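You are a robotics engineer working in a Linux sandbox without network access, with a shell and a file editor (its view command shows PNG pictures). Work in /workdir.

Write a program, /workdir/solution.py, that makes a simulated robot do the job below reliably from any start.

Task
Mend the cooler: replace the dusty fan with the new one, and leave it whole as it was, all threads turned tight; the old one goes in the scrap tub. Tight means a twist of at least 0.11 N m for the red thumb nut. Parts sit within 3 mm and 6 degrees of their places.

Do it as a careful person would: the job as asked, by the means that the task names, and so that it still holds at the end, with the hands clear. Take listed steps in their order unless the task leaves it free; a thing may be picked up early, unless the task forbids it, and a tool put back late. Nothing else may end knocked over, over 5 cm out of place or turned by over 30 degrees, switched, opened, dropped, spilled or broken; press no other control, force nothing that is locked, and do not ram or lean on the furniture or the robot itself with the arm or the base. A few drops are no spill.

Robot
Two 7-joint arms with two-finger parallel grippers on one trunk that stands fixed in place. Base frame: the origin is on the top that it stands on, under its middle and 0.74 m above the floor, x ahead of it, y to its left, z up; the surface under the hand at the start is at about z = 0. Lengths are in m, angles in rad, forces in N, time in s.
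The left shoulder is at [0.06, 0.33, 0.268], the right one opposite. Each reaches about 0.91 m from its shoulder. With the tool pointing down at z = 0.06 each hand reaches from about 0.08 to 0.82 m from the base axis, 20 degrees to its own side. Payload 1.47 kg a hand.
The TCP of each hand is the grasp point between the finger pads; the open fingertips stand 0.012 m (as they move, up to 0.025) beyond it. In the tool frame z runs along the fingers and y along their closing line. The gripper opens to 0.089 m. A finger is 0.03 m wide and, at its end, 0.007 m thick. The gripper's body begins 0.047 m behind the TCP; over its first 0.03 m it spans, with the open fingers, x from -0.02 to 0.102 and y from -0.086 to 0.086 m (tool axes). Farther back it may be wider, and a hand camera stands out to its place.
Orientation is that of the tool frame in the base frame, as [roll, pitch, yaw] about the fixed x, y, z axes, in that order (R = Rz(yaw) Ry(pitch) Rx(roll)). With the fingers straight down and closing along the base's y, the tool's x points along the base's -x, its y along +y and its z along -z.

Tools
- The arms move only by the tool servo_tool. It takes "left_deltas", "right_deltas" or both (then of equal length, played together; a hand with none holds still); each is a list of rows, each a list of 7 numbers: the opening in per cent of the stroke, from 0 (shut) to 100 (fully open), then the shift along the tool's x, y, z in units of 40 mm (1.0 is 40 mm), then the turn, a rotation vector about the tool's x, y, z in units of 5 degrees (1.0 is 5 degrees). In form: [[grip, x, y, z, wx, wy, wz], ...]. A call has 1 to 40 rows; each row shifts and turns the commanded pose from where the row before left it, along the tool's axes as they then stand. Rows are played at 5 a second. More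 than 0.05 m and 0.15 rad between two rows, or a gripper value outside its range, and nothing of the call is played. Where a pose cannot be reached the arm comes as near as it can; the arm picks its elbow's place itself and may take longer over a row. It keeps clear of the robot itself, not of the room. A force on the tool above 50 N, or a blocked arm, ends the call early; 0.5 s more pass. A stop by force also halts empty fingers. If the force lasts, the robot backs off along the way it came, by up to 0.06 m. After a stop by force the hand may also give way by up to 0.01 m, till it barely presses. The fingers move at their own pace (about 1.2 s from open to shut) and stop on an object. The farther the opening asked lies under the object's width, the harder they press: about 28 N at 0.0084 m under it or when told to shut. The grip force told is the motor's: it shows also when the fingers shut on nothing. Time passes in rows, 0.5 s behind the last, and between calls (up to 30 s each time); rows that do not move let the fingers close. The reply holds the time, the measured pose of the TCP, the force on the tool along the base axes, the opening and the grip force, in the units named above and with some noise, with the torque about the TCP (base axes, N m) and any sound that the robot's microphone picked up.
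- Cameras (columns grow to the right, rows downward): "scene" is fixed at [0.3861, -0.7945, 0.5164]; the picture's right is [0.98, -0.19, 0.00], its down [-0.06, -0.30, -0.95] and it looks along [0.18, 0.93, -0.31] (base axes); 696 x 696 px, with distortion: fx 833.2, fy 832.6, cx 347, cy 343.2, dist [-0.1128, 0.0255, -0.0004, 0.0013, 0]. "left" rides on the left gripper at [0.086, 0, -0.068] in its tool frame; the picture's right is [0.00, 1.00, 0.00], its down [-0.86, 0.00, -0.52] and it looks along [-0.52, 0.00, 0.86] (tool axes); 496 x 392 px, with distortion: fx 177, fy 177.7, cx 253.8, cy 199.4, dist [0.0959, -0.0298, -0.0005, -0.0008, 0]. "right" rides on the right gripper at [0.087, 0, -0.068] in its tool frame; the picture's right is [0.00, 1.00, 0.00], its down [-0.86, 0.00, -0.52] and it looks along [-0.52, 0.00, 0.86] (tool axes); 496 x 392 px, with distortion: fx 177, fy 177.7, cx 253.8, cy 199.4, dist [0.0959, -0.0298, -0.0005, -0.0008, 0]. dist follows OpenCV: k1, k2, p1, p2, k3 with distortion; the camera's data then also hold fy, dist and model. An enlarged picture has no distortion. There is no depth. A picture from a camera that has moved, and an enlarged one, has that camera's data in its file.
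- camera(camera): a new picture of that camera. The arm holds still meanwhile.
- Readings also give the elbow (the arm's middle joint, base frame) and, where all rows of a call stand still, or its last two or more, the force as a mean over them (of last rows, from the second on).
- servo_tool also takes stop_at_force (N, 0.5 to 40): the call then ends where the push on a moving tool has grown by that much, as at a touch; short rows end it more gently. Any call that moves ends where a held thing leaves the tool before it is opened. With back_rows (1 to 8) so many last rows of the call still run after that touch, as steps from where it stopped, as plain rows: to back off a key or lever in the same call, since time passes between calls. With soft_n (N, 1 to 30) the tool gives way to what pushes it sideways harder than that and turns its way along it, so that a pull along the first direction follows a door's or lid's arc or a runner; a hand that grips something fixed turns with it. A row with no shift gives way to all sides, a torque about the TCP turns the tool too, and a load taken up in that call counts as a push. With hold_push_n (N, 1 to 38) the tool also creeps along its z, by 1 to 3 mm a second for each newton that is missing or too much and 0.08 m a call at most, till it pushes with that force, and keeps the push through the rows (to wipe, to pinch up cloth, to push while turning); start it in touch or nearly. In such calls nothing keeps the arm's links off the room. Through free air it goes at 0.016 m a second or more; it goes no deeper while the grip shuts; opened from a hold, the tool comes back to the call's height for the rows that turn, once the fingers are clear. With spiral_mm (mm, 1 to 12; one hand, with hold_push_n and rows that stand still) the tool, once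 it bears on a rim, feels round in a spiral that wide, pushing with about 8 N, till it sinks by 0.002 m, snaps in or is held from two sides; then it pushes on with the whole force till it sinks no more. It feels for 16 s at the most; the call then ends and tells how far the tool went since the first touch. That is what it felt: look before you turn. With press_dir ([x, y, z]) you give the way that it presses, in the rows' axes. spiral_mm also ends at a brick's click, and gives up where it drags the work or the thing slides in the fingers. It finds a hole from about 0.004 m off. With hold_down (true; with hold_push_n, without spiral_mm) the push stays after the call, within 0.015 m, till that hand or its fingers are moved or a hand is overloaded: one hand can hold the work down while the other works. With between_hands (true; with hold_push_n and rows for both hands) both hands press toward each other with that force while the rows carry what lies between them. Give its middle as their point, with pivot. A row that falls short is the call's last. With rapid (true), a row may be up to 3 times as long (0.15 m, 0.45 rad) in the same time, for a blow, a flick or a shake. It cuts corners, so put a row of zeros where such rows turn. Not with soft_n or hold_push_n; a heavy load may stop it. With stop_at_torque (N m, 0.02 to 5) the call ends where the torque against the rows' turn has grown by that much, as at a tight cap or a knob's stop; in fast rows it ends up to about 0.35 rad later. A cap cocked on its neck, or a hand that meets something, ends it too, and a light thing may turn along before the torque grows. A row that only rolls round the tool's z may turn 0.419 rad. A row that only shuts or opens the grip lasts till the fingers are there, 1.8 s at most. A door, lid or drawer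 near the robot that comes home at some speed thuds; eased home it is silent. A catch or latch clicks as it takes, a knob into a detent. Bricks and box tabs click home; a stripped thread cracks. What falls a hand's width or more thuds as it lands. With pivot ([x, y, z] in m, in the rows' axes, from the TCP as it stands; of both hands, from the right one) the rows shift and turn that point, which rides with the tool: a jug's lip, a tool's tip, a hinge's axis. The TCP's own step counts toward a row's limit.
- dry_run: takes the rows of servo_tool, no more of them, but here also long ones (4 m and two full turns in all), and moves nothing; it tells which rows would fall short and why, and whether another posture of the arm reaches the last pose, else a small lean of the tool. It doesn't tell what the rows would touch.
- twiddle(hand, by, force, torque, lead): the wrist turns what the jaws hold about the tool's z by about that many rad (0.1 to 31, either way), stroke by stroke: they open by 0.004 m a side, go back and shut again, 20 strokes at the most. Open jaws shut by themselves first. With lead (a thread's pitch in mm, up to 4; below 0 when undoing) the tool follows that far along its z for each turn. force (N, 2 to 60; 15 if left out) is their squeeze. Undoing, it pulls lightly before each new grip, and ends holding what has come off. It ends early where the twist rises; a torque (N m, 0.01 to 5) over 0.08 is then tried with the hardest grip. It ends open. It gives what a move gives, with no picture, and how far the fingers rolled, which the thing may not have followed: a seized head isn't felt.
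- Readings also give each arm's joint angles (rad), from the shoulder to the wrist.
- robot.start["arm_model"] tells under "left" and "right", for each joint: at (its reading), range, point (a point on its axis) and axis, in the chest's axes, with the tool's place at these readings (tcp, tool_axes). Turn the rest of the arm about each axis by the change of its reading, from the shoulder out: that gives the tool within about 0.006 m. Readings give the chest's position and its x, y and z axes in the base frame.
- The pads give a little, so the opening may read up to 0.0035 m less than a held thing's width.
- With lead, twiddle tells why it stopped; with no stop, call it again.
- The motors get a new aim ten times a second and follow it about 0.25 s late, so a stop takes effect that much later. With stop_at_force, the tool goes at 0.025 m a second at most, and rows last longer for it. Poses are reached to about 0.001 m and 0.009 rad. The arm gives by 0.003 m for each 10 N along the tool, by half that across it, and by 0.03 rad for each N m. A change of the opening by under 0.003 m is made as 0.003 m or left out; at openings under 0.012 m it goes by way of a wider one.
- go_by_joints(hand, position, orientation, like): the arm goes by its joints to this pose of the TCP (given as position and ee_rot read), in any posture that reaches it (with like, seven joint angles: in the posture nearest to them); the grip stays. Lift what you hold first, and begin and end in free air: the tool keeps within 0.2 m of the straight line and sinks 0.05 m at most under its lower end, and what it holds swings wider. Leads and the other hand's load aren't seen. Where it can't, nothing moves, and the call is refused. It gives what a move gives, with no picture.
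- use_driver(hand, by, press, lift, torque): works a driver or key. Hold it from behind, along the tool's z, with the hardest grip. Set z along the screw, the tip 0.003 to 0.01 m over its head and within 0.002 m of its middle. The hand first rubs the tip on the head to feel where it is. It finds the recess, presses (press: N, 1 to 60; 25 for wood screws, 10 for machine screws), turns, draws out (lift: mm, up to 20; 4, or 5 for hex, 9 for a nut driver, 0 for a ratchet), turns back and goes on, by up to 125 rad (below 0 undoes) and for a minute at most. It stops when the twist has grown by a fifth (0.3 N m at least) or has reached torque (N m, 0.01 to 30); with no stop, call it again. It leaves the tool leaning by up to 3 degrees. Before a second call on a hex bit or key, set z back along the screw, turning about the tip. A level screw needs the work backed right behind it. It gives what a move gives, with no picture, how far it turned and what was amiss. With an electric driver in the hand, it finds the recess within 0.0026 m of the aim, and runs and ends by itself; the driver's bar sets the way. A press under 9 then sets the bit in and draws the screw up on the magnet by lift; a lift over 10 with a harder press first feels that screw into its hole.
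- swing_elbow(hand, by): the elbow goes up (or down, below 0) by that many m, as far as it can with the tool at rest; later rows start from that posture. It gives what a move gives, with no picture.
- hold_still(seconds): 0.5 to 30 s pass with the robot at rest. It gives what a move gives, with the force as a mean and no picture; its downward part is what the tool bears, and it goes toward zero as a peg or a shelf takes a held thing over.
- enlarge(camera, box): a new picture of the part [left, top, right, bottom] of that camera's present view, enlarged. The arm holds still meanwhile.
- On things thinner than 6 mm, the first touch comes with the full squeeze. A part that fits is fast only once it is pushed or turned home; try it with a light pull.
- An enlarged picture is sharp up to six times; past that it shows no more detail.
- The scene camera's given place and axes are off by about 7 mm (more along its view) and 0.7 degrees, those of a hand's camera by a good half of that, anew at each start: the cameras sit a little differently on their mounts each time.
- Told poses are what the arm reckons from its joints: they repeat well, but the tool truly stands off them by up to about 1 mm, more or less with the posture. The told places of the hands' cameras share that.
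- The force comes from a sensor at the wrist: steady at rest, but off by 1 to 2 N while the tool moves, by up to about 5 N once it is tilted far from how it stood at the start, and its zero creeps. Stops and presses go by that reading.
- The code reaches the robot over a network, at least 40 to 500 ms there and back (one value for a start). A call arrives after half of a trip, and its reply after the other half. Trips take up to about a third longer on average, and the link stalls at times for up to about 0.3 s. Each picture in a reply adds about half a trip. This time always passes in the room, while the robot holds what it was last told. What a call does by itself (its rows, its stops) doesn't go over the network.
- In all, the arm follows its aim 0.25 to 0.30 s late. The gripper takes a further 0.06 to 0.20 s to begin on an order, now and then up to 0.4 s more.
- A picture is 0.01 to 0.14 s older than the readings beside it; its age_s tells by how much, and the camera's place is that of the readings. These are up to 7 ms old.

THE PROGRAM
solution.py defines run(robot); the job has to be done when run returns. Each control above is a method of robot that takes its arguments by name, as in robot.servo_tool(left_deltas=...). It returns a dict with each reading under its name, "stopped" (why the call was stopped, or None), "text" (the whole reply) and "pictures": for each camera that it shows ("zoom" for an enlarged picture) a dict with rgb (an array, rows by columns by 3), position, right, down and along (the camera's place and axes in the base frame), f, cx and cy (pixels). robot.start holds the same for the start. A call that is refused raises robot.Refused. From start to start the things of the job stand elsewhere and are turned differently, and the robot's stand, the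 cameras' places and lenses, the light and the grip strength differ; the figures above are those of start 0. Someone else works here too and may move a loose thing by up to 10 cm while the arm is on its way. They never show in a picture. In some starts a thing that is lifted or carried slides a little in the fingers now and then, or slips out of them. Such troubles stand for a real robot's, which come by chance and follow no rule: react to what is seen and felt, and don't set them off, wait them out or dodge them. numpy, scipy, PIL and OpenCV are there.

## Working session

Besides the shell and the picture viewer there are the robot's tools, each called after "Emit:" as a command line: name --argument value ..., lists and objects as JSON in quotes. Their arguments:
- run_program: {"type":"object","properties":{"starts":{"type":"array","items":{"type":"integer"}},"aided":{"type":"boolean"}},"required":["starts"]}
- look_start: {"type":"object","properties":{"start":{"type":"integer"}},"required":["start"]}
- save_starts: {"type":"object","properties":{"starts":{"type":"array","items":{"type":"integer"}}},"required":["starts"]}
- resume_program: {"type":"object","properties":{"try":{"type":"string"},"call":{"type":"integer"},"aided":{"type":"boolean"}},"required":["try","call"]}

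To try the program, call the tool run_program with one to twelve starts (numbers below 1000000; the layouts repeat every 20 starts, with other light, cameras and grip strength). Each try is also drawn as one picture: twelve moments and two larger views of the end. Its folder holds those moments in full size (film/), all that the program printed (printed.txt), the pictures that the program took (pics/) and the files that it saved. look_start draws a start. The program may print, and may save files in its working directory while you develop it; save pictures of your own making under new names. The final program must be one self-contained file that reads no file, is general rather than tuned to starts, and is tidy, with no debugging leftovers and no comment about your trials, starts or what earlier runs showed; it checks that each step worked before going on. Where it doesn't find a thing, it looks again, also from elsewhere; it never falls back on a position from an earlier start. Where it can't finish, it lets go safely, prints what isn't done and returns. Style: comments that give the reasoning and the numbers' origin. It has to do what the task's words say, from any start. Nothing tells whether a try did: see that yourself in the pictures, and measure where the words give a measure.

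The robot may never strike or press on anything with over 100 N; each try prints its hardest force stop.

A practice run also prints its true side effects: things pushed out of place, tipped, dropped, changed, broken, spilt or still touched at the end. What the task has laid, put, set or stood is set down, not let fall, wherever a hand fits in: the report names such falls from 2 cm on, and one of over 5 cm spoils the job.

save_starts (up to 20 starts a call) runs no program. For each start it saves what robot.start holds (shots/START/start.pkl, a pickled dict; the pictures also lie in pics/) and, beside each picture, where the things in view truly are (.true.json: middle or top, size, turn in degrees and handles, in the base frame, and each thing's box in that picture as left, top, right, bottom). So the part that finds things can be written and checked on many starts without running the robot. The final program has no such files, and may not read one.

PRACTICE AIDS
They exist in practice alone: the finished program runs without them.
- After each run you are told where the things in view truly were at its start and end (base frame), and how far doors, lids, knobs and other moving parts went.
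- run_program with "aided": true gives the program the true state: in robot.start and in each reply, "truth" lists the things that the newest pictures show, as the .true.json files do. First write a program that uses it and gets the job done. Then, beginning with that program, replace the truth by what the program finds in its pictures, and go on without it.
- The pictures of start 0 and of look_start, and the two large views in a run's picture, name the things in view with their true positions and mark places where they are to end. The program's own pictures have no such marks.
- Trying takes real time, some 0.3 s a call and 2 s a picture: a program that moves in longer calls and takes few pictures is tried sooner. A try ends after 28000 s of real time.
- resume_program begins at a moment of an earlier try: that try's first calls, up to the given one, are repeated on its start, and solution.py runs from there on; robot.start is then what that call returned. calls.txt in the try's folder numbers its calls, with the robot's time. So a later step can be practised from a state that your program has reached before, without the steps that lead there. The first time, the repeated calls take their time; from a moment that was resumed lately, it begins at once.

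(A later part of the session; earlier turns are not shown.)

```bash
cd /workdir; cat src/c_vision.py
```

```text
# ---------------------------------------------------------------------------- vision

class View:
    """A picture and its camera. mount corrects the told camera pose, in the camera's axes."""

    def __init__(self, picture, mount=np.eye(4)):
        self.rgb = picture["rgb"].astype(np.float32)
        self.smooth = cv2.GaussianBlur(self.rgb, (0, 0), 0.7)
        axes = np.array([picture[key] for key in ("right", "down", "along")]).T
        self.told = nudge([*picture["position"], *Rotation.from_matrix(axes).as_rotvec()])
        self.pose = self.told @ mount
        self.focal = np.array([picture["f"], picture.get("fy", picture["f"])])
        self.centre = np.array([picture["cx"], picture["cy"]])
        self.dist = picture.get("dist")

    def pixels(self, points, camera=None):
        camera = self.pose if camera is None else camera
        local = (points - camera[:3, 3]) @ camera[:3, :3]
        xy = local[..., :2] / np.maximum(local[..., 2:], 1e-3)
        if self.dist is not None:
            # The tangential terms stay under a pixel. The radial ones are held beyond the
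            # picture's corners, where they would fold back.
            r2 = np.minimum((xy ** 2).sum(-1, keepdims=True), 3.0)
            xy = xy * (1 + self.dist[0] * r2 + self.dist[1] * r2 ** 2)
        return xy * self.focal + self.centre

    def pixel_size(self, point):
        return np.linalg.norm(point - self.pose[:3, 3]) / self.focal[0]

    def facing(self, pose):
        """The cosine of the angle under which a face is seen; below zero from behind."""
        sight = self.pose[:3, 3] - pose[:3, 3]
        return sight @ pose[:3, 2] / np.linalg.norm(sight)

    def sample(self, pixels, image=None):
        """Colours at these pixels; NaN outside the picture."""
        table = np.clip(pixels, -9, 9999).astype(np.float32).reshape(len(pixels), -1, 2)
        colours = cv2.remap(self.smooth if image is None else image, table, None,
                            cv2.INTER_LINEAR, borderValue=(np.nan,) * 3)
        return colours.reshape(*pixels.shape[:-1], 3)

    def colours(self, part, pose):
        """The colours of a part's face and of its middle."""
        for points in (part.face, ring(1.5)[:, :3]):
            colours = self.sample(self.pixels(carry(pose, points)))
            colours = colours[np.isfinite(colours).all(1)]
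            yield np.median(colours, axis=0) + 2 if len(colours) else np.full(3, np.nan)

    def plan(self, plane, half, cell):
        """The picture redrawn as a map of a plane, and the point under each of its cells."""
        nx, ny = np.round(np.broadcast_to(half, 2) / cell).astype(int)
        x, y = np.meshgrid(np.arange(-nx, nx + 1) * cell, np.arange(-ny, ny + 1) * cell)
        points = carry(plane, np.stack([x, y, 0 * x], -1))
        blur = max(0.3, 0.4 * cell / self.pixel_size(plane[:3, 3]))
        image = cv2.GaussianBlur(self.rgb, (0, 0), blur)
        return self.sample(self.pixels(points), image), points


def edge_directions(image):
    """Each cell's edge direction in four numbers: cosine and sine of twice its angle, for which
    it does not matter which side is the brighter, and the direction toward the darker side.
    Steps of 4 % a cell count half, stronger ones all alike."""
    known = cv2.erode(np.isfinite(image).all(-1).astype(np.float32), np.ones((3, 3)))
    image = np.log(np.nan_to_num(image) + 12)
    gx, gy = (cv2.Sobel(image, cv2.CV_32F, *order) / 8 for order in ((1, 0), (0, 1)))
    weight = known / ((gx * gx + gy * gy).sum(-1) + 0.04 ** 2)
    field = np.dstack([(gx * gx - gy * gy).sum(-1) * weight, (2 * gx * gy).sum(-1) * weight,
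                       -gx.sum(-1) * np.sqrt(weight / 3), -gy.sum(-1) * np.sqrt(weight / 3)])
    return cv2.GaussianBlur(field.astype(np.float32), (0, 0), 0.7)


def shown(shape, eye):
    """Which of a shape's points show as a clean edge from eye, given in the shape's frame."""
    sight = eye - shape[:, :3]
    strip = np.abs(shape[:, 5]) * (sight[:, :2] * shape[:, 3:5]).sum(1) / np.abs(sight[:, 2])
    # A wall that shows as a thin strip blurs its upper edge with its lower one.
    return np.where(shape[:, 5] < 0, strip > 0.15 * MM, (strip < 0.15 * MM) | (strip > 1.2 * MM))


def candidates(view, shape, plane, half, cell, turns, count):
    """The poses in a window of a plane at which a shape matches best, best first."""
    margin = int(np.linalg.norm(shape[:, :2], axis=1).max() / cell) + 2
    image, points = view.plan(plane, np.add(half, margin * cell), cell)
    field = edge_directions(image)
    eye = carry(np.linalg.inv(plane), view.pose[:3, 3])
    scores = []
    for turn in turns:
        spin = flat(yaw=turn)[:2, :2]
        # Edges under the top face show shifted toward the camera.
        xy = eye[:2] + (shape[:, :2] @ spin.T - eye[:2]) * eye[2] / (eye[2] - shape[:, 2:3])
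        i, j = np.clip(np.round(xy / cell).astype(int) + margin, 0, 2 * margin).T
        nx, ny = (shape[:, 3:5] @ spin.T).T
        expected = np.c_[nx * nx - ny * ny, 2 * nx * ny, nx, ny]
        expected *= np.where(shape[:, 6:], [0, 0, 1, 1], [1, 1, 0, 0])
        expected[(shape[:, 5] < 0) & ~shown(shape, carry(flat(yaw=-turn), eye))] = 0
        template = np.zeros((2 * margin + 1, 2 * margin + 1, 4), np.float32)
        np.add.at(template, (j, i), expected / len(shape))
        scores.append(cv2.matchTemplate(field, template, cv2.TM_CCORR))
    best, which = np.max(scores, axis=0), np.argmax(scores, axis=0)
    peaks = np.argwhere((best == cv2.dilate(best, np.ones((9, 9)))) & (best > 0.12))
    for j, i in sorted(peaks, key=lambda peak: -best[tuple(peak)])[:count]:
        pose = plane @ flat(yaw=turns[which[j, i]])
        pose[:3, 3] = points[j + margin, i + margin]
        yield pose


def find_edges(view, shape, pose, reach, camera=None):
    """Searches the picture across each of the shape's edges, up to reach from it.

    Gives the pixels found, the normals there (in m a pixel), weights, and which points count.
    """
    camera = view.pose if camera is None else camera
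    points = carry(pose, shape[:, :3])
    pixels = view.pixels(points, camera)
    ahead = np.c_[-shape[:, 4], shape[:, 3], np.zeros(len(shape))] @ pose[:3, :3].T
    tangent = view.pixels(points + 1e-4 * ahead, camera) - pixels
    tangent /= np.linalg.norm(tangent, axis=1, keepdims=True) + 1e-12
    normal = tangent[:, ::-1] * [-1, 1]     # outward, as a face is seen from above
    scale = view.focal[0] / np.median((points - camera[:3, 3]) @ camera[:3, 2])

    span = max(reach * scale, 1.5)
    across = np.arange(-np.ceil(span) - 1, np.ceil(span) + 1.1, 0.5)
    along = np.array([-1, 0, 1]) * max(0.4 * MM * scale, 0.7)
    profile = view.sample(pixels[:, None, None] + across[:, None, None] * normal[:, None, None]
                          + along[:, None] * tangent[:, None, None]).mean(2)
    counts = np.isfinite(profile).all((1, 2)) & shown(shape, carry(np.linalg.inv(pose), camera[:3, 3]))

    profile = np.nan_to_num(profile)
    change = profile[:, 2:] - profile[:, :-2]
    slope = np.linalg.norm(change, axis=-1) * ((shape[:, 6:] == 0) | (change.sum(-1) < 0))
    before, peak, after, across = slope[:, :-2], slope[:, 1:-1], slope[:, 2:], across[2:-2]
    merit = ((peak >= before) & (peak > after)) * np.sqrt(peak) * np.exp(-(across / span) ** 2)
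    pick = np.arange(len(shape)), merit.argmax(1)
    before, peak, after = before[pick], peak[pick], after[pick]
    # The picture's grain makes slopes of 2 or 3 grey levels; one of 5 counts half.
    weight = counts * (merit[pick] > 0) * peak ** 2 / (peak ** 2 + 5.0 ** 2)
    offset = across[pick[1]] + 0.25 * (before - after) / np.minimum(before - 2 * peak + after, -1e-6)
    offset = np.where(weight > 0, offset, 0)
    return pixels + offset[:, None] * normal, normal / scale, weight, counts


def adjust(residuals, weight, start, spread, outlier):
    """Robust least squares. spread says how far each unknown is expected to lie from zero."""
    unknowns, prior = start, 1 / np.square(spread)
    for _ in range(4):
        error = residuals(unknowns)
        slopes = np.array([(residuals(unknowns + step) - error) / 1e-6
                           for step in np.eye(len(start)) * 1e-6]).T
        trust = weight / (1 + (error / outlier) ** 2) ** 2 / (0.5 * MM) ** 2
        unknowns = unknowns - np.linalg.solve(slopes.T @ (slopes * trust[:, None]) + np.diag(prior),
                                              slopes.T @ (trust * error) + prior * unknowns)
    return unknowns


def misses(view, shape, pose, found, camera=None):
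    """How far, in m, each of the shape's points lies from the edge found for it."""
    return ((view.pixels(carry(pose, shape[:, :3]), camera) - found[0]) * found[1]).sum(1)


# How far a fit may move a pose: along x, y and z, then about them.
LYING = np.array([10 * MM, 10 * MM, 0.2 * MM, 0.05 * DEG, 0.05 * DEG, 5 * DEG])
ANYHOW = np.array([10 * MM, 10 * MM, 5 * MM, 10 * DEG, 10 * DEG, 5 * DEG])
GOOD_FIT = 0.55     # a true match has 0.7 to 0.9 of its edges in place, a chance one 0.4


def share_in_place(view, shape, pose, camera=None):
    pixel = view.pixel_size(pose[:3, 3])
    found = find_edges(view, shape, pose, max(0.8 * MM, 2 * pixel), camera)
    in_place = np.abs(misses(view, shape, pose, found, camera)) < max(0.3 * MM, 0.6 * pixel)
    return (found[2] * in_place).sum() / max(found[3].sum(), len(shape) / 2)


def refine(view, shape, pose, spread):
    """Fits a shape to the picture. Gives its pose and the share of its edges found in place."""
    step, pixel = np.zeros(6), view.pixel_size(pose[:3, 3])
    for reach in (1.5 * MM, 1.0 * MM, 0.8 * MM, 0.6 * MM):
        reach = max(reach, 1.5 * pixel)
        found = find_edges(view, shape, pose @ nudge(step), reach)
        step = adjust(lambda s: misses(view, shape, pose @ nudge(s), found), found[2], step,
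                      spread, 0.4 * reach)
    return pose @ nudge(step), share_in_place(view, shape, pose @ nudge(step))


def sightings(view, part, plane, half, cell=0.5 * MM, spread=LYING, turns=None):
    """Where a part shows within a window of a plane: (share of edges, pose), best first."""
    if turns is None:
        step = 1.5 * cell / max(part.half)
        turns = np.arange(-part.period / 2, part.period / 2, step) if part.period else [0.0]
    seen = []
    for pose in candidates(view, part.edges, plane, half, cell, turns, count=12):
        if len(seen) < 3 and part.has_colour(*view.colours(part, pose)):
            seen.append(refine(view, part.edges, pose, spread)[::-1])
    return sorted((s for s in seen if s[0] > GOOD_FIT), key=lambda s: -s[0])


def find_board(views, around, half):
    """The board's pose: the rectangle of its size with most brown inside and least around it."""
    cell, margin = 0.004, 100
    votes = []
    for view in views:
        image, points = view.plan(flat(*around, BOARD_Z), half + margin * cell, cell)
        red, green, blue = np.moveaxis(np.log(image + 4), -1, 0)
        brown = (red - blue > 0.35) & (red - green < 0.55) & (green - blue > 0.15)
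        votes.append(np.where(np.isfinite(red), np.where(brown, 1.0, -1.0), 0.0))
    votes = np.sign(np.sum(votes, axis=0) + 0.5 * np.max(votes, axis=0)).astype(np.float32)
    x, y = np.meshgrid(*[np.arange(-margin, margin + 1) * cell] * 2)
    best = (-np.inf, None)
    for yaw in np.arange(-45, 135, 1.5) * DEG:
        beyond = np.maximum(np.abs(x * np.cos(yaw) + y * np.sin(yaw)) - BOARD_HALF[0],
                            np.abs(y * np.cos(yaw) - x * np.sin(yaw)) - BOARD_HALF[1])
        template = np.select([beyond < 0, beyond < 0.03], [1.0, -1.0]).astype(np.float32)
        scores = cv2.matchTemplate(votes, template / np.abs(template).sum(), cv2.TM_CCORR)
        _, score, _, (i, j) = cv2.minMaxLoc(scores)
        if score > best[0]:
            best = (score, flat(*points[j + margin, i + margin], yaw))
    return best[1] if best[0] > 0.35 else None


def tint(image):
    """Colour without its brightness."""
    light = np.log(image + 4)
    return light - light.mean(-1, keepdims=True)
```

```bash
cd /workdir; cat src/c_vision2.py
```

```text
# ---------------------------------------------------------------------------- fallen parts
# A fallen part may lie any way up. Each has a round edge, and a circle can be searched for
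# through all places and leanings in several pictures at once; its outline then gives the rest.

def lattice(middle, half, cell):
    axes = [m + np.arange(-round(h / cell), round(h / cell) + 1) * cell for m, h in zip(middle, half)]
    return np.stack(np.meshgrid(*axes, indexing="ij"), -1).astype(np.float32)


def leanings(most, step):
    """Turns that lean the z axis every way, up to so far and about step apart."""
    return [flat(yaw=azimuth) @ pitch(lean) for lean in np.linspace(0, most, int(most / step) + 2)
            for azimuth in np.linspace(0, 2 * np.pi, int(2 * np.pi * np.sin(lean) / step) + 1, False)]


def peaks(scores, size, count):
    """The indices of the highest local maxima."""
    found = np.argwhere((scores == maximum_filter(scores, size)) & (scores > 0))
    return [tuple(index) for index in found[np.argsort(-scores[tuple(found.T)])[:count]]]


def red_spots(views, middle, half):
    """The places in a box that look red in most of the pictures."""
    points = lattice(middle, half, 0.003)
    colours = [view.sample(view.pixels(points)) for view in views]
    votes = sum((colour[..., 0] > 1.8 * colour[..., 1] + 5).astype(float) for colour in colours)
    density = gaussian_filter((votes >= 2) * votes ** 2, 1.5)
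    return [points[index] for index in peaks(density, 7, 9) if density[index] > 1.5]


def openings(views, middle, half):
    """The poses in a box at which the round opening of a square part matches best."""
    radius, cell, reach = 0.028, 2.5 * MM, 12
    points = lattice(middle, np.add(half, reach * cell), cell)
    fields = []
    for view in views:
        shrink = min(1.0, view.pixel_size(middle) / (0.5 * cell))
        small = cv2.resize(view.rgb, None, fx=shrink, fy=shrink, interpolation=cv2.INTER_AREA)
        pixels = (view.pixels(points) + 0.5) * shrink - 0.5
        fields.append(np.nan_to_num(view.sample(pixels, edge_directions(small)[..., :3])[..., :2]))
    fields = np.moveaxis(np.concatenate(fields, -1), -1, 0).copy()

    size = np.array(points.shape[:3]) - 2 * reach
    best, which = np.zeros(size, np.float32), np.zeros(size, int)
    angle = np.arange(24) * 15 * DEG
    circle = radius * np.c_[np.cos(angle), np.sin(angle), 0 * angle]
    turns = leanings(QUARTER, 10 * DEG)
    for number, turn in enumerate(turns):
        plane, expected = flat(*middle) @ turn, []
        for view in views:
            pixels = view.pixels(carry(plane, circle)) @ [1, 1j]
            twice = -np.exp(2j * np.angle(np.roll(pixels, 1) - np.roll(pixels, -1)))[:12]
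            # Without its mean, a flat ellipse does not match the cooler's parallel fins.
            twice = (twice - twice.mean()) * np.clip(3 * view.facing(plane) - 0.8, 0, 1)
            expected += [twice.real, twice.imag]
        matches = np.tensordot(np.float32(expected).T, fields, 1) / (np.linalg.norm(expected) + 1)
        corners = np.round(carry(turn, circle) / cell).astype(int) + reach
        score = sum(matches[(k % 12, *map(slice, corner, corner + size))]
                    for k, corner in enumerate(corners))
        which[score > best] = number
        best = np.maximum(best, score)
    return [flat(*points[tuple(np.add(index, reach))]) @ turns[which[index]]
            for index in peaks(best, 3, 24)]


def refine_solid(views, part, pose):
    """Fits a part to all pictures at once. Gives the share of its edges found in place, in the
    better half of the pictures as it may be hidden in the others, and its pose.

    From this far the camera's aim may be a millimetre off, so that is fitted along with it.
    """
    sides = [(view, *part.side(view.facing(part.middle(pose)) < 0)) for view in views]

    def for_each_view(function, x, *columns):
        moved, aim = pose @ nudge(x[:6]), nudge([0, 0, 0, *x[6:], 0])
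        return [function(view, shape, moved @ face, *more, view.pose @ aim)
                for (view, face, shape, _), *more in zip(sides, *columns)]

    x = np.zeros(8)
    for reach in (3 * MM, 2 * MM, 1.4 * MM, MM):
        finds = for_each_view(find_edges, x, [reach] * len(views))
        x = adjust(lambda x: np.concatenate(for_each_view(misses, x, finds)),
                   np.concatenate([found[2] for found in finds]), x,
                   [*ANYHOW, 0.04 * DEG, 0.04 * DEG], 0.3 * reach)
    shares = np.array(for_each_view(share_in_place, x))
    pose = pose @ nudge(x[:6])
    clearest = np.argmax(shares * [view.facing(pose @ face) for view, face, *_ in sides])
    view, face, _, has_colour = sides[clearest]
    if not has_colour(*view.colours(part, pose @ face)):
        return 0.0, pose
    return np.sort(shares)[len(views) // 2:].mean(), pose


def find_fallen(views, part, middle, half, could_be):
    """The best match for a part that lies any way within a box: its share and its pose."""
    if len(views) < 2:
        return 0.0, None
    if part.period:
        sides = [part.side(below) for below in ((False, True) if part.underside else (False,))]
        starts = [pose @ np.linalg.inv(face) for plane in openings(views, middle, half)
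                  for view in sorted(views, key=lambda view: -view.facing(plane))[:2]
                  for face, shape, _ in sides
                  for pose in candidates(view, shape, plane, 0.004, 1.5 * MM, np.arange(0, 90, 5) * DEG, 1)]
    else:
        spots = [spot for spot in red_spots(views, middle, half)
                 if could_be(part, raised(flat(*spot), part.height))]
        starts = [flat(*spot) @ turn @ flat(z=part.height / 2)
                  for spot in spots[:3] for turn in leanings(np.pi, 35 * DEG)]

    # A fit can lock on to a neighbouring edge, so the best ones are shaken and fitted anew.
    shakes = [nudge(step) for step in np.kron([[1], [-1]], np.diag([0, 0, 0.004, 0.14, 0.14, 0.1])[2:])]
    best = []
    for _ in range(3):
        fits, best = best + [refine_solid(views, part, pose) for pose in starts], []
        for share, pose in sorted(fits, key=lambda fit: -fit[0]):
            if pose[2, 2] < 0 and part.underside is None:
                pose = pose @ part.turned_over()
            if could_be(part, pose) and all(distance(pose, kept) > 2 * MM for _, kept in best):
                best.append((share, pose))
        starts = [pose @ shake for _, pose in best[:3] for shake in [np.eye(4), *shakes]]
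    return best[0] if best else (0.0, None)
```

```bash
cd /workdir; cat src/d_hand.py; sed -n 1,330p src/e_job.py
```

```text
# ---------------------------------------------------------------------------- the hand

FULL_OPENING = 0.0887
GIVE = 0.3 * MM     # how far the arm gives along the tool for each newton


def finger_reach(opening):
    """How far the fingertips stand beyond the TCP; felt out on the board."""
    return np.interp(opening, [0, 0.019, 0.027, 0.04, 0.06, 0.075, FULL_OPENING],
                     [0.0245, 0.0253, 0.0253, 0.0243, 0.0212, 0.0174, 0.0123])


def finger_outline(opening):
    """Points on the outer faces of the fingers and their knuckles, in the tool frame."""
    back = np.array([0, 0, 0.005, 0.011, 0.018, 0.026, 0.035, 0.045, 0.055])
    out = np.interp(back, [0, 0.018, 0.035, 0.055], [0.007, 0.011, 0.024, 0.03]) * (np.arange(9) > 0)
    return np.array([(x, side * (opening / 2 + o), finger_reach(opening) - b) for b, o in zip(back, out)
                     for x in np.linspace(-0.015, 0.015, 5) for side in (-1, 1)])


BODY_OUTLINE = np.array(
    [(x, y, -0.047) for x in (-0.02, 0.02) for y in np.linspace(-0.086, 0.086, 13)]     # palm
    + [(x, y, -0.047) for x in np.linspace(0.035, 0.105, 6) for y in (-0.03, -0.01, 0.01, 0.03)]  # camera
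    + [(radius * np.cos(angle), radius * np.sin(angle), z)                              # wrist
       for z, radius in ((-0.09, 0.06), (-0.115, 0.06), (-0.14, 0.06), (-0.2, 0.05), (-0.28, 0.09))
       for angle in np.arange(12) * 30 * DEG])


def hand_outline(opening):
    return np.vstack([finger_outline(opening), BODY_OUTLINE])


class Hand:
    """One arm. Rows count from the pose last commanded, so that is kept here as aim.

    The arm lands within about 0.3 mm of its aim, anew with each move, so nothing is gained by
    correcting small misses from the readings.
    """

    def __init__(self, robot, side):
        self.robot, self.side = robot, side
        self.shoulder = np.add(robot.start["chest position"], robot.start["arm_model"][side]["point"][0])
        self.read(robot.start)
        self.aim, self.opening = self.pose, self.width

    def read(self, reply):
        turn = Rotation.from_euler("xyz", reply[self.side + "_ee_rot"]).as_rotvec()
        self.pose = nudge([*reply[self.side + "_position"], *turn])
        self.width = reply[self.side + "_gripper_width"]
        self.squeeze = reply[self.side + "_gripper_force"]
        self.lift = reply[self.side + "_contact_force"][2]
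        self.twist = reply[self.side + "_moment"][2]
        self.joints = reply[self.side + "_joint angles"]

    def bearing(self, pose):
        """The direction from the shoulder to a pose."""
        return np.arctan2(pose[1, 3] - self.shoulder[1], pose[0, 3] - self.shoulder[0])

    def wrist(self, tool):
        """Where the wrist is, counted from the shoulder; by the arm's model 0.247 m behind the TCP."""
        return carry(tool, np.array([0, 0, -0.247])) - self.shoulder

    def spare_reach(self, tool):
        """How much farther the arm could stretch or fold. Its last joint is set off by 0.076 m, and
        the links before it span 0.645. With the wrist 0.25 m from the shoulder's axis, the elbow
        folds back against the wall behind the table."""
        x, y, z = self.wrist(tool)
        return min(0.645 - np.hypot(np.hypot(x, y) - 0.076, z), np.hypot(x, y) - 0.26)

    def off_the_shoulder(self, tool):
        """A pose moved outward, if need be, so that the elbow stays well clear of the wall."""
        out = self.wrist(tool)[:2]
        return flat(*out * max(0.0, 0.31 / np.linalg.norm(out) - 1)) @ tool

    def wound(self, pose):
        """A pose's yaw, counted on past a half turn as the wrist stands."""
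        return self.joints[6] + wrap(yaw_of(pose) - self.joints[6])

    def path(self, start, goal, step=0.03):
        """Poses on the straight way to goal, turning the way that the wrist's range allows."""
        yaw = self.wound(start)
        turn = wrap(yaw_of(goal) - yaw)
        if abs(yaw + turn) > 185 * DEG and abs(turn) > 10 * DEG:
            turn -= np.sign(turn) * 2 * np.pi
        lean = step_between(start, flat(yaw=-turn) @ goal)[3:]
        shift = goal[:3, 3] - start[:3, 3]
        # A row may turn 0.15 rad at most.
        count = int(max(np.linalg.norm(shift) / step, (abs(turn) + np.linalg.norm(lean)) / 0.13)) + 1
        poses = []
        for share in np.arange(1, count + 1) / count:
            poses.append(flat(yaw=share * turn) @ start @ nudge([0, 0, 0, *(share * lean)]))
            poses[-1][:3, 3] = start[:3, 3] + share * shift
        return poses

    def play(self, poses, **options):
        """Goes through these poses. Gives the reason if it was stopped on the way."""
        percent = float(np.clip(100 * self.opening / FULL_OPENING, 0, 100))
        for first in range(0, len(poses), 40):
            way = [self.aim, *poses[first:first + 40]]
            steps = [step_between(a, b) / ([0.04] * 3 + [5 * DEG] * 3) for a, b in zip(way, way[1:])]
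            reply = self.robot.servo_tool(
                **{self.side + "_deltas": [[percent, *step.tolist()] for step in steps]}, **options)
            self.read(reply)
            self.aim = way[-1]
            stopped = reply["stopped"]
            if stopped and "row's line" in stopped:
                way = [pose for a, b in zip(way, way[1:]) for pose in self.path(a, b, 0.2 * MM)]
                self.aim = min(way, key=lambda pose: np.linalg.norm(pose[:3, 3] - self.pose[:3, 3]))
            elif stopped:
                self.aim = self.pose
            elif "hold_push_n" in options:
                self.aim = at_height(self.aim, self.pose[2, 3] - GIVE * options["hold_push_n"])
            if stopped:
                return stopped
        return None

    def arrive(self, goal):
        """A move through free air that ends at rest. A miss of over 1.5 mm is not scatter: the
        aim kept here has then drifted from the robot's, as it can in contact."""
        for _ in range(2):
            stopped = self.play(self.path(self.aim, goal) + [goal])
            if stopped or np.abs(self.pose[:3, 3] - goal[:3, 3]).max() < 1.5 * MM:
                return stopped
            self.aim = self.pose
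        return None

    def move(self, goal, step=0.03, **options):
        return self.play(self.path(self.aim, goal, step), **options)

    def go_elbow_up(self, goal):
        """Goes to a pose with the whole arm in one upright plane. It stays near that posture
        from then on; from others, shoulder and elbow can swing out into the leaflet."""
        bearing = self.bearing(goal)
        self.read(self.robot.go_by_joints(
            hand=self.side, position=goal[:3, 3].tolist(), orientation=[np.pi, 0.0, yaw_of(goal)],
            like=[-bearing, 0.2, 0.0, 1.9, 0.0, 1.1, yaw_of(goal) - bearing]))
        self.aim = goal

    def jaws(self, opening):
        self.opening = opening
        self.play([self.aim])

    def roll(self, angle, step, axis=np.eye(4), **options):
        """Turns about an axis that rides with the tool; above zero is clockwise seen from above."""
        count = int(np.ceil(abs(angle) / step))
        turns = [flat(yaw=angle * k / count) for k in range(1, count + 1)]
        return self.play([self.aim @ axis @ turn @ np.linalg.inv(axis) for turn in turns], **options)

    def twiddle(self, **options):
        reply = self.robot.twiddle(hand=self.side, **options)
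        self.read(reply)
        self.aim, self.opening = self.pose, self.width
        return reply["stopped"], abs(reply["fingers rolled"])


# ---------------------------------------------------------------------------- the job

CLEAR_Z = 0.112         # whatever travels stays above this: the nuts reach up to 0.106
SURVEY_Z = 0.30         # from here the hand's camera sees the whole board
OVERHEAD = 0.068        # with the TCP this far behind a thing, the camera looks straight down on it
FRONT = -45 * DEG       # hand yaw of choice: mid-range for the wrist, camera away from the leaflet
SQUEEZE = 0.009         # jaws told to go this far under a part's width hold it with their full 28 N
PLAY = 0.015            # the jaws open this much wider than the part to be taken
TRIES = 12


class Job:
    def __init__(self, robot):
        self.robot = robot
        self.hand = Hand(robot, "left")
        self.wide = View(robot.start["pictures"]["left"])
        self.camera = np.linalg.inv(self.hand.pose) @ self.wide.told
        self.mount = np.eye(4)

        # Fingertips stay 2 mm or more above a part's underside, so they can set it down.
        self.old_fan = square_part("dusty fan", FAN, 0.025, is_dusty, PLATE_Z, 0.012)
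        self.new_fan = square_part("new fan", FAN, 0.025, has_white_label, PLATE_Z, 0.012,
                                   (frame(25), is_dusty))
        self.filter = square_part("dust filter", FILTER, 0.009, is_blue, 0.078, 0.0065)
        self.guard = square_part("finger guard", GUARD, 0.007, is_white, 0.087, 0.005)
        self.nuts = [thumb_nut("first thumb nut"), thumb_nut("second thumb nut")]
        self.tub = Part("scrap tub", TUB, (0.058, 0.052), 0.028, np.pi,
                        rectangle(55, 49, -8, gap=20)[:, :3], is_yellow)
        self.plate = Part("cooler", PLATE, (0.062, 0.036), 0.003, np.pi, FRAME_FACE,
                          lambda face, middle: True, PLATE_Z - 0.003)
        self.parts = [self.old_fan, self.new_fan, self.filter, self.guard, *self.nuts, self.tub]

        self.stack = [self.old_fan, self.filter, self.guard]    # on the studs, from below
        self.screwed = {}       # nut: the stud (-1 or 1) that it is on
        self.held = None
        self.in_hand = None     # the held part's pose in the tool frame
        self.astray = None      # a part that may have fallen and has to be found again
        self.board = self.board_tint = self.bare_cells = None
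        self.dice = np.random.default_rng(0)

    # ------------------------------------------------------------------------ moving

    def cruise_z(self, *tools):
        """The TCP's height at which hand and load, turned so, pass over all on the board."""
        points = hand_outline(self.hand.width)
        if self.held:
            points = np.vstack([points, carry(self.in_hand, self.held.hull())])
        return CLEAR_Z - min((points @ tool[2, :3]).min() for tool in tools or [FINGERS_DOWN])

    def check_hold(self):
        """Jaws that have lost their part press on nothing and close farther."""
        part, hand = self.held, self.hand
        if part and (hand.squeeze < 5 or hand.width < 2 * part.half[0] - 0.004):
            part.pose = levelled(hand.pose, BOARD_Z + part.height)
            self.held, self.astray = None, part
            raise Mishap(f"the {part.name} slipped out of the fingers")

    def rise(self, height=0.0):
        height = max(height, self.cruise_z(self.hand.aim))
        if self.hand.aim[2, 3] < height - MM:
            self.hand.move(at_height(self.hand.aim, height), 0.015)
        self.check_hold()

    def cross_to(self, goal):
        """Up and across, to the goal or to the cruising height over it."""
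        hand = self.hand
        # A leaning hand is set upright before it turns, or the whole arm would swing round.
        way = [upright(pose) for pose in (hand.aim, goal) if tilt_of(pose) > 20 * DEG] + [goal]
        cruise = self.cruise_z(*[pose for a, b in zip([hand.aim, *way], way) for pose in hand.path(a, b)])
        self.rise(cruise)
        for pose in way:
            pose = at_height(pose, max(goal[2, 3], cruise))
            stopped = hand.arrive(pose)
            self.check_hold()
            if stopped or distance(hand.pose, pose) > 5 * MM:
                raise Mishap(f"the hand did not get where it was sent ({stopped})")

    def travel(self, goal):
        """Up, across and down. Under the cruising height it goes gently and stops at a touch."""
        self.cross_to(goal)
        hand = self.hand
        if hand.aim[2, 3] > goal[2, 3] + 0.1 * MM:
            stopped = hand.play(hand.path(hand.aim, goal, 0.01) + [goal], stop_at_force=6)
            self.check_hold()
            if stopped:
                raise Mishap(f"the hand met something on its way down ({stopped})")

    def go_to_look(self, tool):
        """Travels to a pose that need not be met exactly."""
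        self.travel(self.hand.off_the_shoulder(tool))

    def mind_the_elbow(self):
        """The arm picks its own posture and drifts in it; an empty hand can set that right."""
        hand = self.hand
        if not self.held and abs(hand.joints[0] + hand.bearing(hand.aim)) > 15 * DEG:
            # Going by the joints, the tool may sink by 5 cm.
            self.go_to_look(flat(*hand.aim[:2, 3], self.cruise_z() + 0.06, FRONT) @ FINGERS_DOWN)
            with suppress(self.robot.Refused):
                hand.go_elbow_up(hand.aim)

    def blocks(self, ignore=()):
        """The known things on the board, as blocks."""
        blocks = []
        if self.plate.pose is not None and self.plate not in ignore:
            base = levelled(self.plate.pose, 0)
            blocks += [(base @ flat(*top), half) for top, half in COOLER_BLOCKS]
        for part in self.parts:
            if part.pose is None or part in (*ignore, self.held, self.astray):
                continue
            if part is self.tub:
                blocks += [(part.pose @ flat(*top), half) for top, half in TUB_BLOCKS]
            else:
                blocks.append((part.pose, part.half))
        return blocks

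    def leaflet_gap(self, points):
        """The leaflet stands 1 cm or more behind the board, leans back and is 0.27 m high."""
        _, y, z = carry(np.linalg.inv(self.board), points).T
        return np.min(np.maximum(BOARD_HALF[1] + 0.01 + 0.3 * z - y, z - 0.27))

    def clearance(self, tool, opening, ignore=()):
        """The least gap between the hand in this pose and the known things or the end of its reach."""
        points = carry(tool, hand_outline(opening))
        return min([self.leaflet_gap(points), self.hand.spare_reach(tool),
                    *gaps_to(points, self.blocks(ignore))])

    def best_tool_pose(self, tools, opening, ignore, yaw):
        """Of these poses the one with room enough that is nearest to this yaw."""
        def merit(tool):
            awkward = max(0.0, abs(yaw_of(tool)) - 130 * DEG)
            return (min(self.clearance(tool, opening, ignore), 0.02) - 0.1 * awkward
                    - 0.002 * abs(wrap(yaw_of(tool) - yaw)))
        return max(tools, key=merit)

    # ------------------------------------------------------------------------ looking

    def zoom(self, plane, half):
        """An enlarged picture of a window of a plane."""
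        hx, hy = np.broadcast_to(half, 2)
        outline = carry(plane, rectangle(hx / MM, hy / MM, gap=hx / MM / 4)[:, :3])
        pixels = self.wide.pixels(outline, self.hand.pose @ self.camera @ self.mount)
        size = np.array(self.wide.rgb.shape[1::-1])
        low = np.clip(pixels.min(0) - 2, 0, size - 40)
        high = np.clip(pixels.max(0) + 2, low + 39, size - 1)
        reply = self.robot.enlarge(camera="left", box=[int(v) for v in (*low, *high)])
        return View(reply["pictures"]["zoom"], self.mount)

    def wide_view(self):
        return View(self.robot.camera(camera="left")["pictures"]["left"], self.mount)

    def go_overhead(self, pose, yaw=FRONT, z=None):
        """Puts the camera straight over a thing."""
        z = self.cruise_z() + 0.01 if z is None else z
        self.go_to_look(flat(pose[0, 3], pose[1, 3], z, yaw) @ flat(x=-OVERHEAD) @ FINGERS_DOWN)

    def look(self, part, window=0.015, view=None, spread=None):
        """The part's pose if it shows near its last one, else None."""
        view = view or self.zoom(part.pose, np.add(part.half, window))
        if spread is None:
            spread = LYING if tilt_of(part.pose) < DEG else ANYHOW
        turns = np.arange(-9, 10, 1.5) * DEG if part.period else None
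        seen = sightings(view, part, part.pose, window, spread=spread, turns=turns)
        return seen[0][1] if seen else None

    def find_work_area(self):
        """Clears the way of the idle hand and finds the board, first roughly, then from above."""
        idle = Hand(self.robot, "right")
        for hand in (idle, self.hand):
            hand.move(at_height(hand.aim, max(hand.aim[2, 3], SURVEY_Z + 0.03)))
        idle.move(flat(0.35, -0.30, SURVEY_Z + 0.03, yaw_of(idle.aim)) @ FINGERS_DOWN)
        views = [View(picture) for picture in self.robot.start["pictures"].values()]
        self.hand.go_elbow_up(flat(0.55, 0.28, SURVEY_Z + 0.03, FRONT) @ FINGERS_DOWN)
        self.board = find_board(views, (0.5, 0.0), 0.5)
        for y in (0.3, 0.1, -0.1):
            if self.board is None:
                self.travel(flat(0.5, y, SURVEY_Z + 0.05) @ FINGERS_DOWN)
                self.board = find_board([self.wide_view()], (0.5, y), 0.4)
        if self.board is None:
            raise GiveUp("the project board was not found")
        self.map_board()

    def go_survey(self, along=0.0, across=0.0):
        self.travel(at_height(self.board @ flat(along, across, 0, -QUARTER), SURVEY_Z) @ FINGERS_DOWN)

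    def map_board(self):
        """Finds the board's edges anew, and how much bare board lies around each spot on it."""
        self.go_survey()
        view = self.wide_view()
        board = find_board([view], self.board[:2, 3], 0.12)
        self.board = self.board if board is None else board
        cell = 0.004
        image, points = view.plan(self.board, BOARD_HALF, cell)
        self.board_tint = np.nanmedian(tint(image), axis=(0, 1))
        bare = np.pad(self.is_bare(image), 1).astype(np.uint8)
        room = cv2.distanceTransform(bare, cv2.DIST_L2, 5)[1:-1, 1:-1] * cell
        self.bare_cells = np.dstack([points[..., :2], room])[::3, ::3].reshape(-1, 3)

    def is_bare(self, image):
        """Shadows change the board's tint by under 0.1; grey things differ from it by 0.3."""
        return np.abs(tint(image) - self.board_tint).max(-1) < 0.15

    def board_views(self):
        """Enlarged pictures of the board and its margin, in three windows that overlap."""
        half = np.array([0.13, BOARD_HALF[1] + 0.02])
        for along in (0.0, -0.23, 0.23):
            window = self.board @ flat(along)
            yield self.zoom(raised(window, 0.02), half + 0.04), window, half

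    def spot(self, part, view, window, half):
        """Looks for a level part in a wide window. Notes its pose and tells whether it showed."""
        on_cooler = part is self.plate or part in self.stack
        z = (part.seat_z if on_cooler else BOARD_Z) + part.height
        # The other nut and the cooler's red binding post are not the nut that is sought.
        taken = self.blocks([part]) if part in self.nuts else []
        spread = ANYHOW * [1, 1, 1, 0.005, 0.005, 1]
        for _, pose in sightings(view, part, at_height(window, z), half, MM, spread):
            if np.all(gaps_to(flat(*pose[:2, 3], BOARD_Z)[None, :3, 3], taken) > 0.005):
                if part.pose is not None and part.period:
                    pose = turned_like(pose, part.pose, part.period)
                part.pose = levelled(pose, z)
                return True
        return False

    def survey(self, wanted):
        """Looks over the whole board for these parts, from several places if need be."""
        for along, across in ((0, 0), (0.12, 0.06), (-0.12, 0.06), (0, -0.05)):
            self.go_survey(along, across)
            for view, window, half in self.board_views():
                wanted = [part for part in wanted if not self.spot(part, view, window, half)]
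                if not wanted:
                    return
        raise Mishap(f"the {wanted[0].name} was not found")

    def search(self, part):
        """Finds a part that has been moved: first nearby, then anywhere on the board."""
        window = levelled(part.pose, BOARD_Z)
        for yaw in (FRONT, FRONT + QUARTER):
            self.go_overhead(window, yaw, z=0.24)
            if self.spot(part, self.zoom(raised(window, 0.04), 0.13), window, 0.11):
                return
        self.survey([part])

    def square_yaw(self, pose):
        """The hand yaw in line with a square thing that is nearest to the yaw of choice."""
        return FRONT + wrap(yaw_of(pose) - FRONT, QUARTER)

    def calibrate(self):
        """Finds how the camera truly sits on the hand: its told place is some 4 mm off.

        The guard is seen from five poses, three of them a quarter turn apart about the same
        axis. Only the right correction makes all five agree on where the guard is.
        """
        guard, yaw = self.guard, self.square_yaw(self.guard.pose)
        views, finds = [], []
        for back, z, turn in ((OVERHEAD, 0.22, 0), (OVERHEAD, 0.15, 0), (0, 0.15, -QUARTER),
                              (0, 0.15, 0), (0, 0.15, QUARTER)):
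            self.travel(flat(*guard.pose[:2, 3], z, yaw + turn) @ flat(x=-back) @ FINGERS_DOWN)
            views.append(self.zoom(guard.pose, 0.05))
            # The camera's error in height changes the guard's size in the picture by up to 6 %.
            seen = [s for dz in (-0.005, 0, 0.005)
                    for s in sightings(views[-1], guard, raised(guard.pose, dz), 0.02,
                                       spread=ANYHOW, turns=np.arange(-3, 4, 1.5) * DEG)]
            if not seen:
                self.search(guard)
                raise Mishap("the cooler was not where it had been seen")
            finds.append(find_edges(views[-1], GUARD, max(seen, key=lambda s: s[0])[1], 0.5 * MM))

        def residuals(x):
            pose = guard.pose @ flat(x[0], x[1], 0, x[2])
            return np.concatenate([misses(view, GUARD, pose, found, view.told @ nudge(x[3:]))
                                   for view, found in zip(views, finds)])

        weight, x = np.concatenate([found[2] for found in finds]), np.zeros(9)
        for outlier in (10 * MM, MM, 0.25 * MM):
            x = adjust(residuals, weight, x, [0.05, 0.05, 0.2] + [5 * MM] * 3 + [0.01] * 3, outlier)
        each = np.split(np.abs(residuals(x)) * (weight > 0.5), len(views))
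        if max(np.median(errors[errors > 0]) for errors in each) > 0.25 * MM:
            raise Mishap("the views of the guard do not agree")
        self.mount = nudge(x[3:])
        guard.pose = guard.pose @ flat(x[0], x[1], 0, x[2])

    def see_cooler(self, yaw=None):
        """Measures the cooler from above and sets the poses of all that sits on it.

        The topmost part shows where it is. The fins then give the exact pose: they are fixed
        to the studs, while the parts have some play on them.
        """
        top = self.stack[-1] if self.stack else self.plate
        for _ in range(3):
            self.go_overhead(top.pose, self.square_yaw(top.pose) if yaw is None else yaw)
            view = self.zoom(levelled(top.pose, PLATE_Z), 0.07)
            seen = self.look(top, 0.012, view)
            if seen is not None:
                plate = levelled(seen, PLATE_Z)
                if self.plate.pose is not None:
                    plate = turned_like(plate, self.plate.pose, QUARTER)
                fits = [refine(view, HEAT_SINK, plate @ flat(yaw=turn), LYING + [0, 0, MM, 0, 0, 0])
                        for turn in (0, QUARTER)]
                plate, share = max(fits, key=lambda fit: fit[1])
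                if share > GOOD_FIT and apart(plate, seen) < 1.5 * MM:
                    self.plate.pose = levelled(plate, PLATE_Z)
                    for part in [*self.stack, *self.screwed]:
                        seat = self.seat(part, self.screwed.get(part, 0))
                        part.pose = at_height(seat, part.pose[2, 3])
                    return view
            self.search(top)
        raise Mishap("the cooler could not be measured")

    def seat(self, part, stud=0):
        """A part's pose when it sits in its place on the cooler; a nut's on the given stud."""
        offset = stud * STUD_OFFSET
        return at_height(self.plate.pose @ flat(offset, offset), part.seat_z + part.height)

    def see_held(self):
        """Measures how the held part sits in the fingers; it may slide at any time."""
        part = self.held
        expected = self.hand.pose @ self.in_hand
        view = self.zoom(expected, np.add(part.half, 0.012))
        # The pads leave a part free only to slide between them and to tip about their normal.
        spread = [5 * MM, 0.5 * MM, 3 * MM, 0.3 * DEG, 5 * DEG, 0.3 * DEG]
        best = (0, None)
        for drop, tip in [(0, 0), (0.004, 0)] + [(0.002, a * DEG) for a in (-8, 8, -16, 16, -26, 26)]:
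            plane = expected @ nudge([0, 0, -drop, 0, tip, 0])
            seen = sightings(view, part, plane, (0.012, 0.003), spread=spread, turns=[0.0])
            best = max([best, *seen], key=lambda s: s[0])
            if best[0] > 0.66:
                break
        if best[1] is None:
            return False
```

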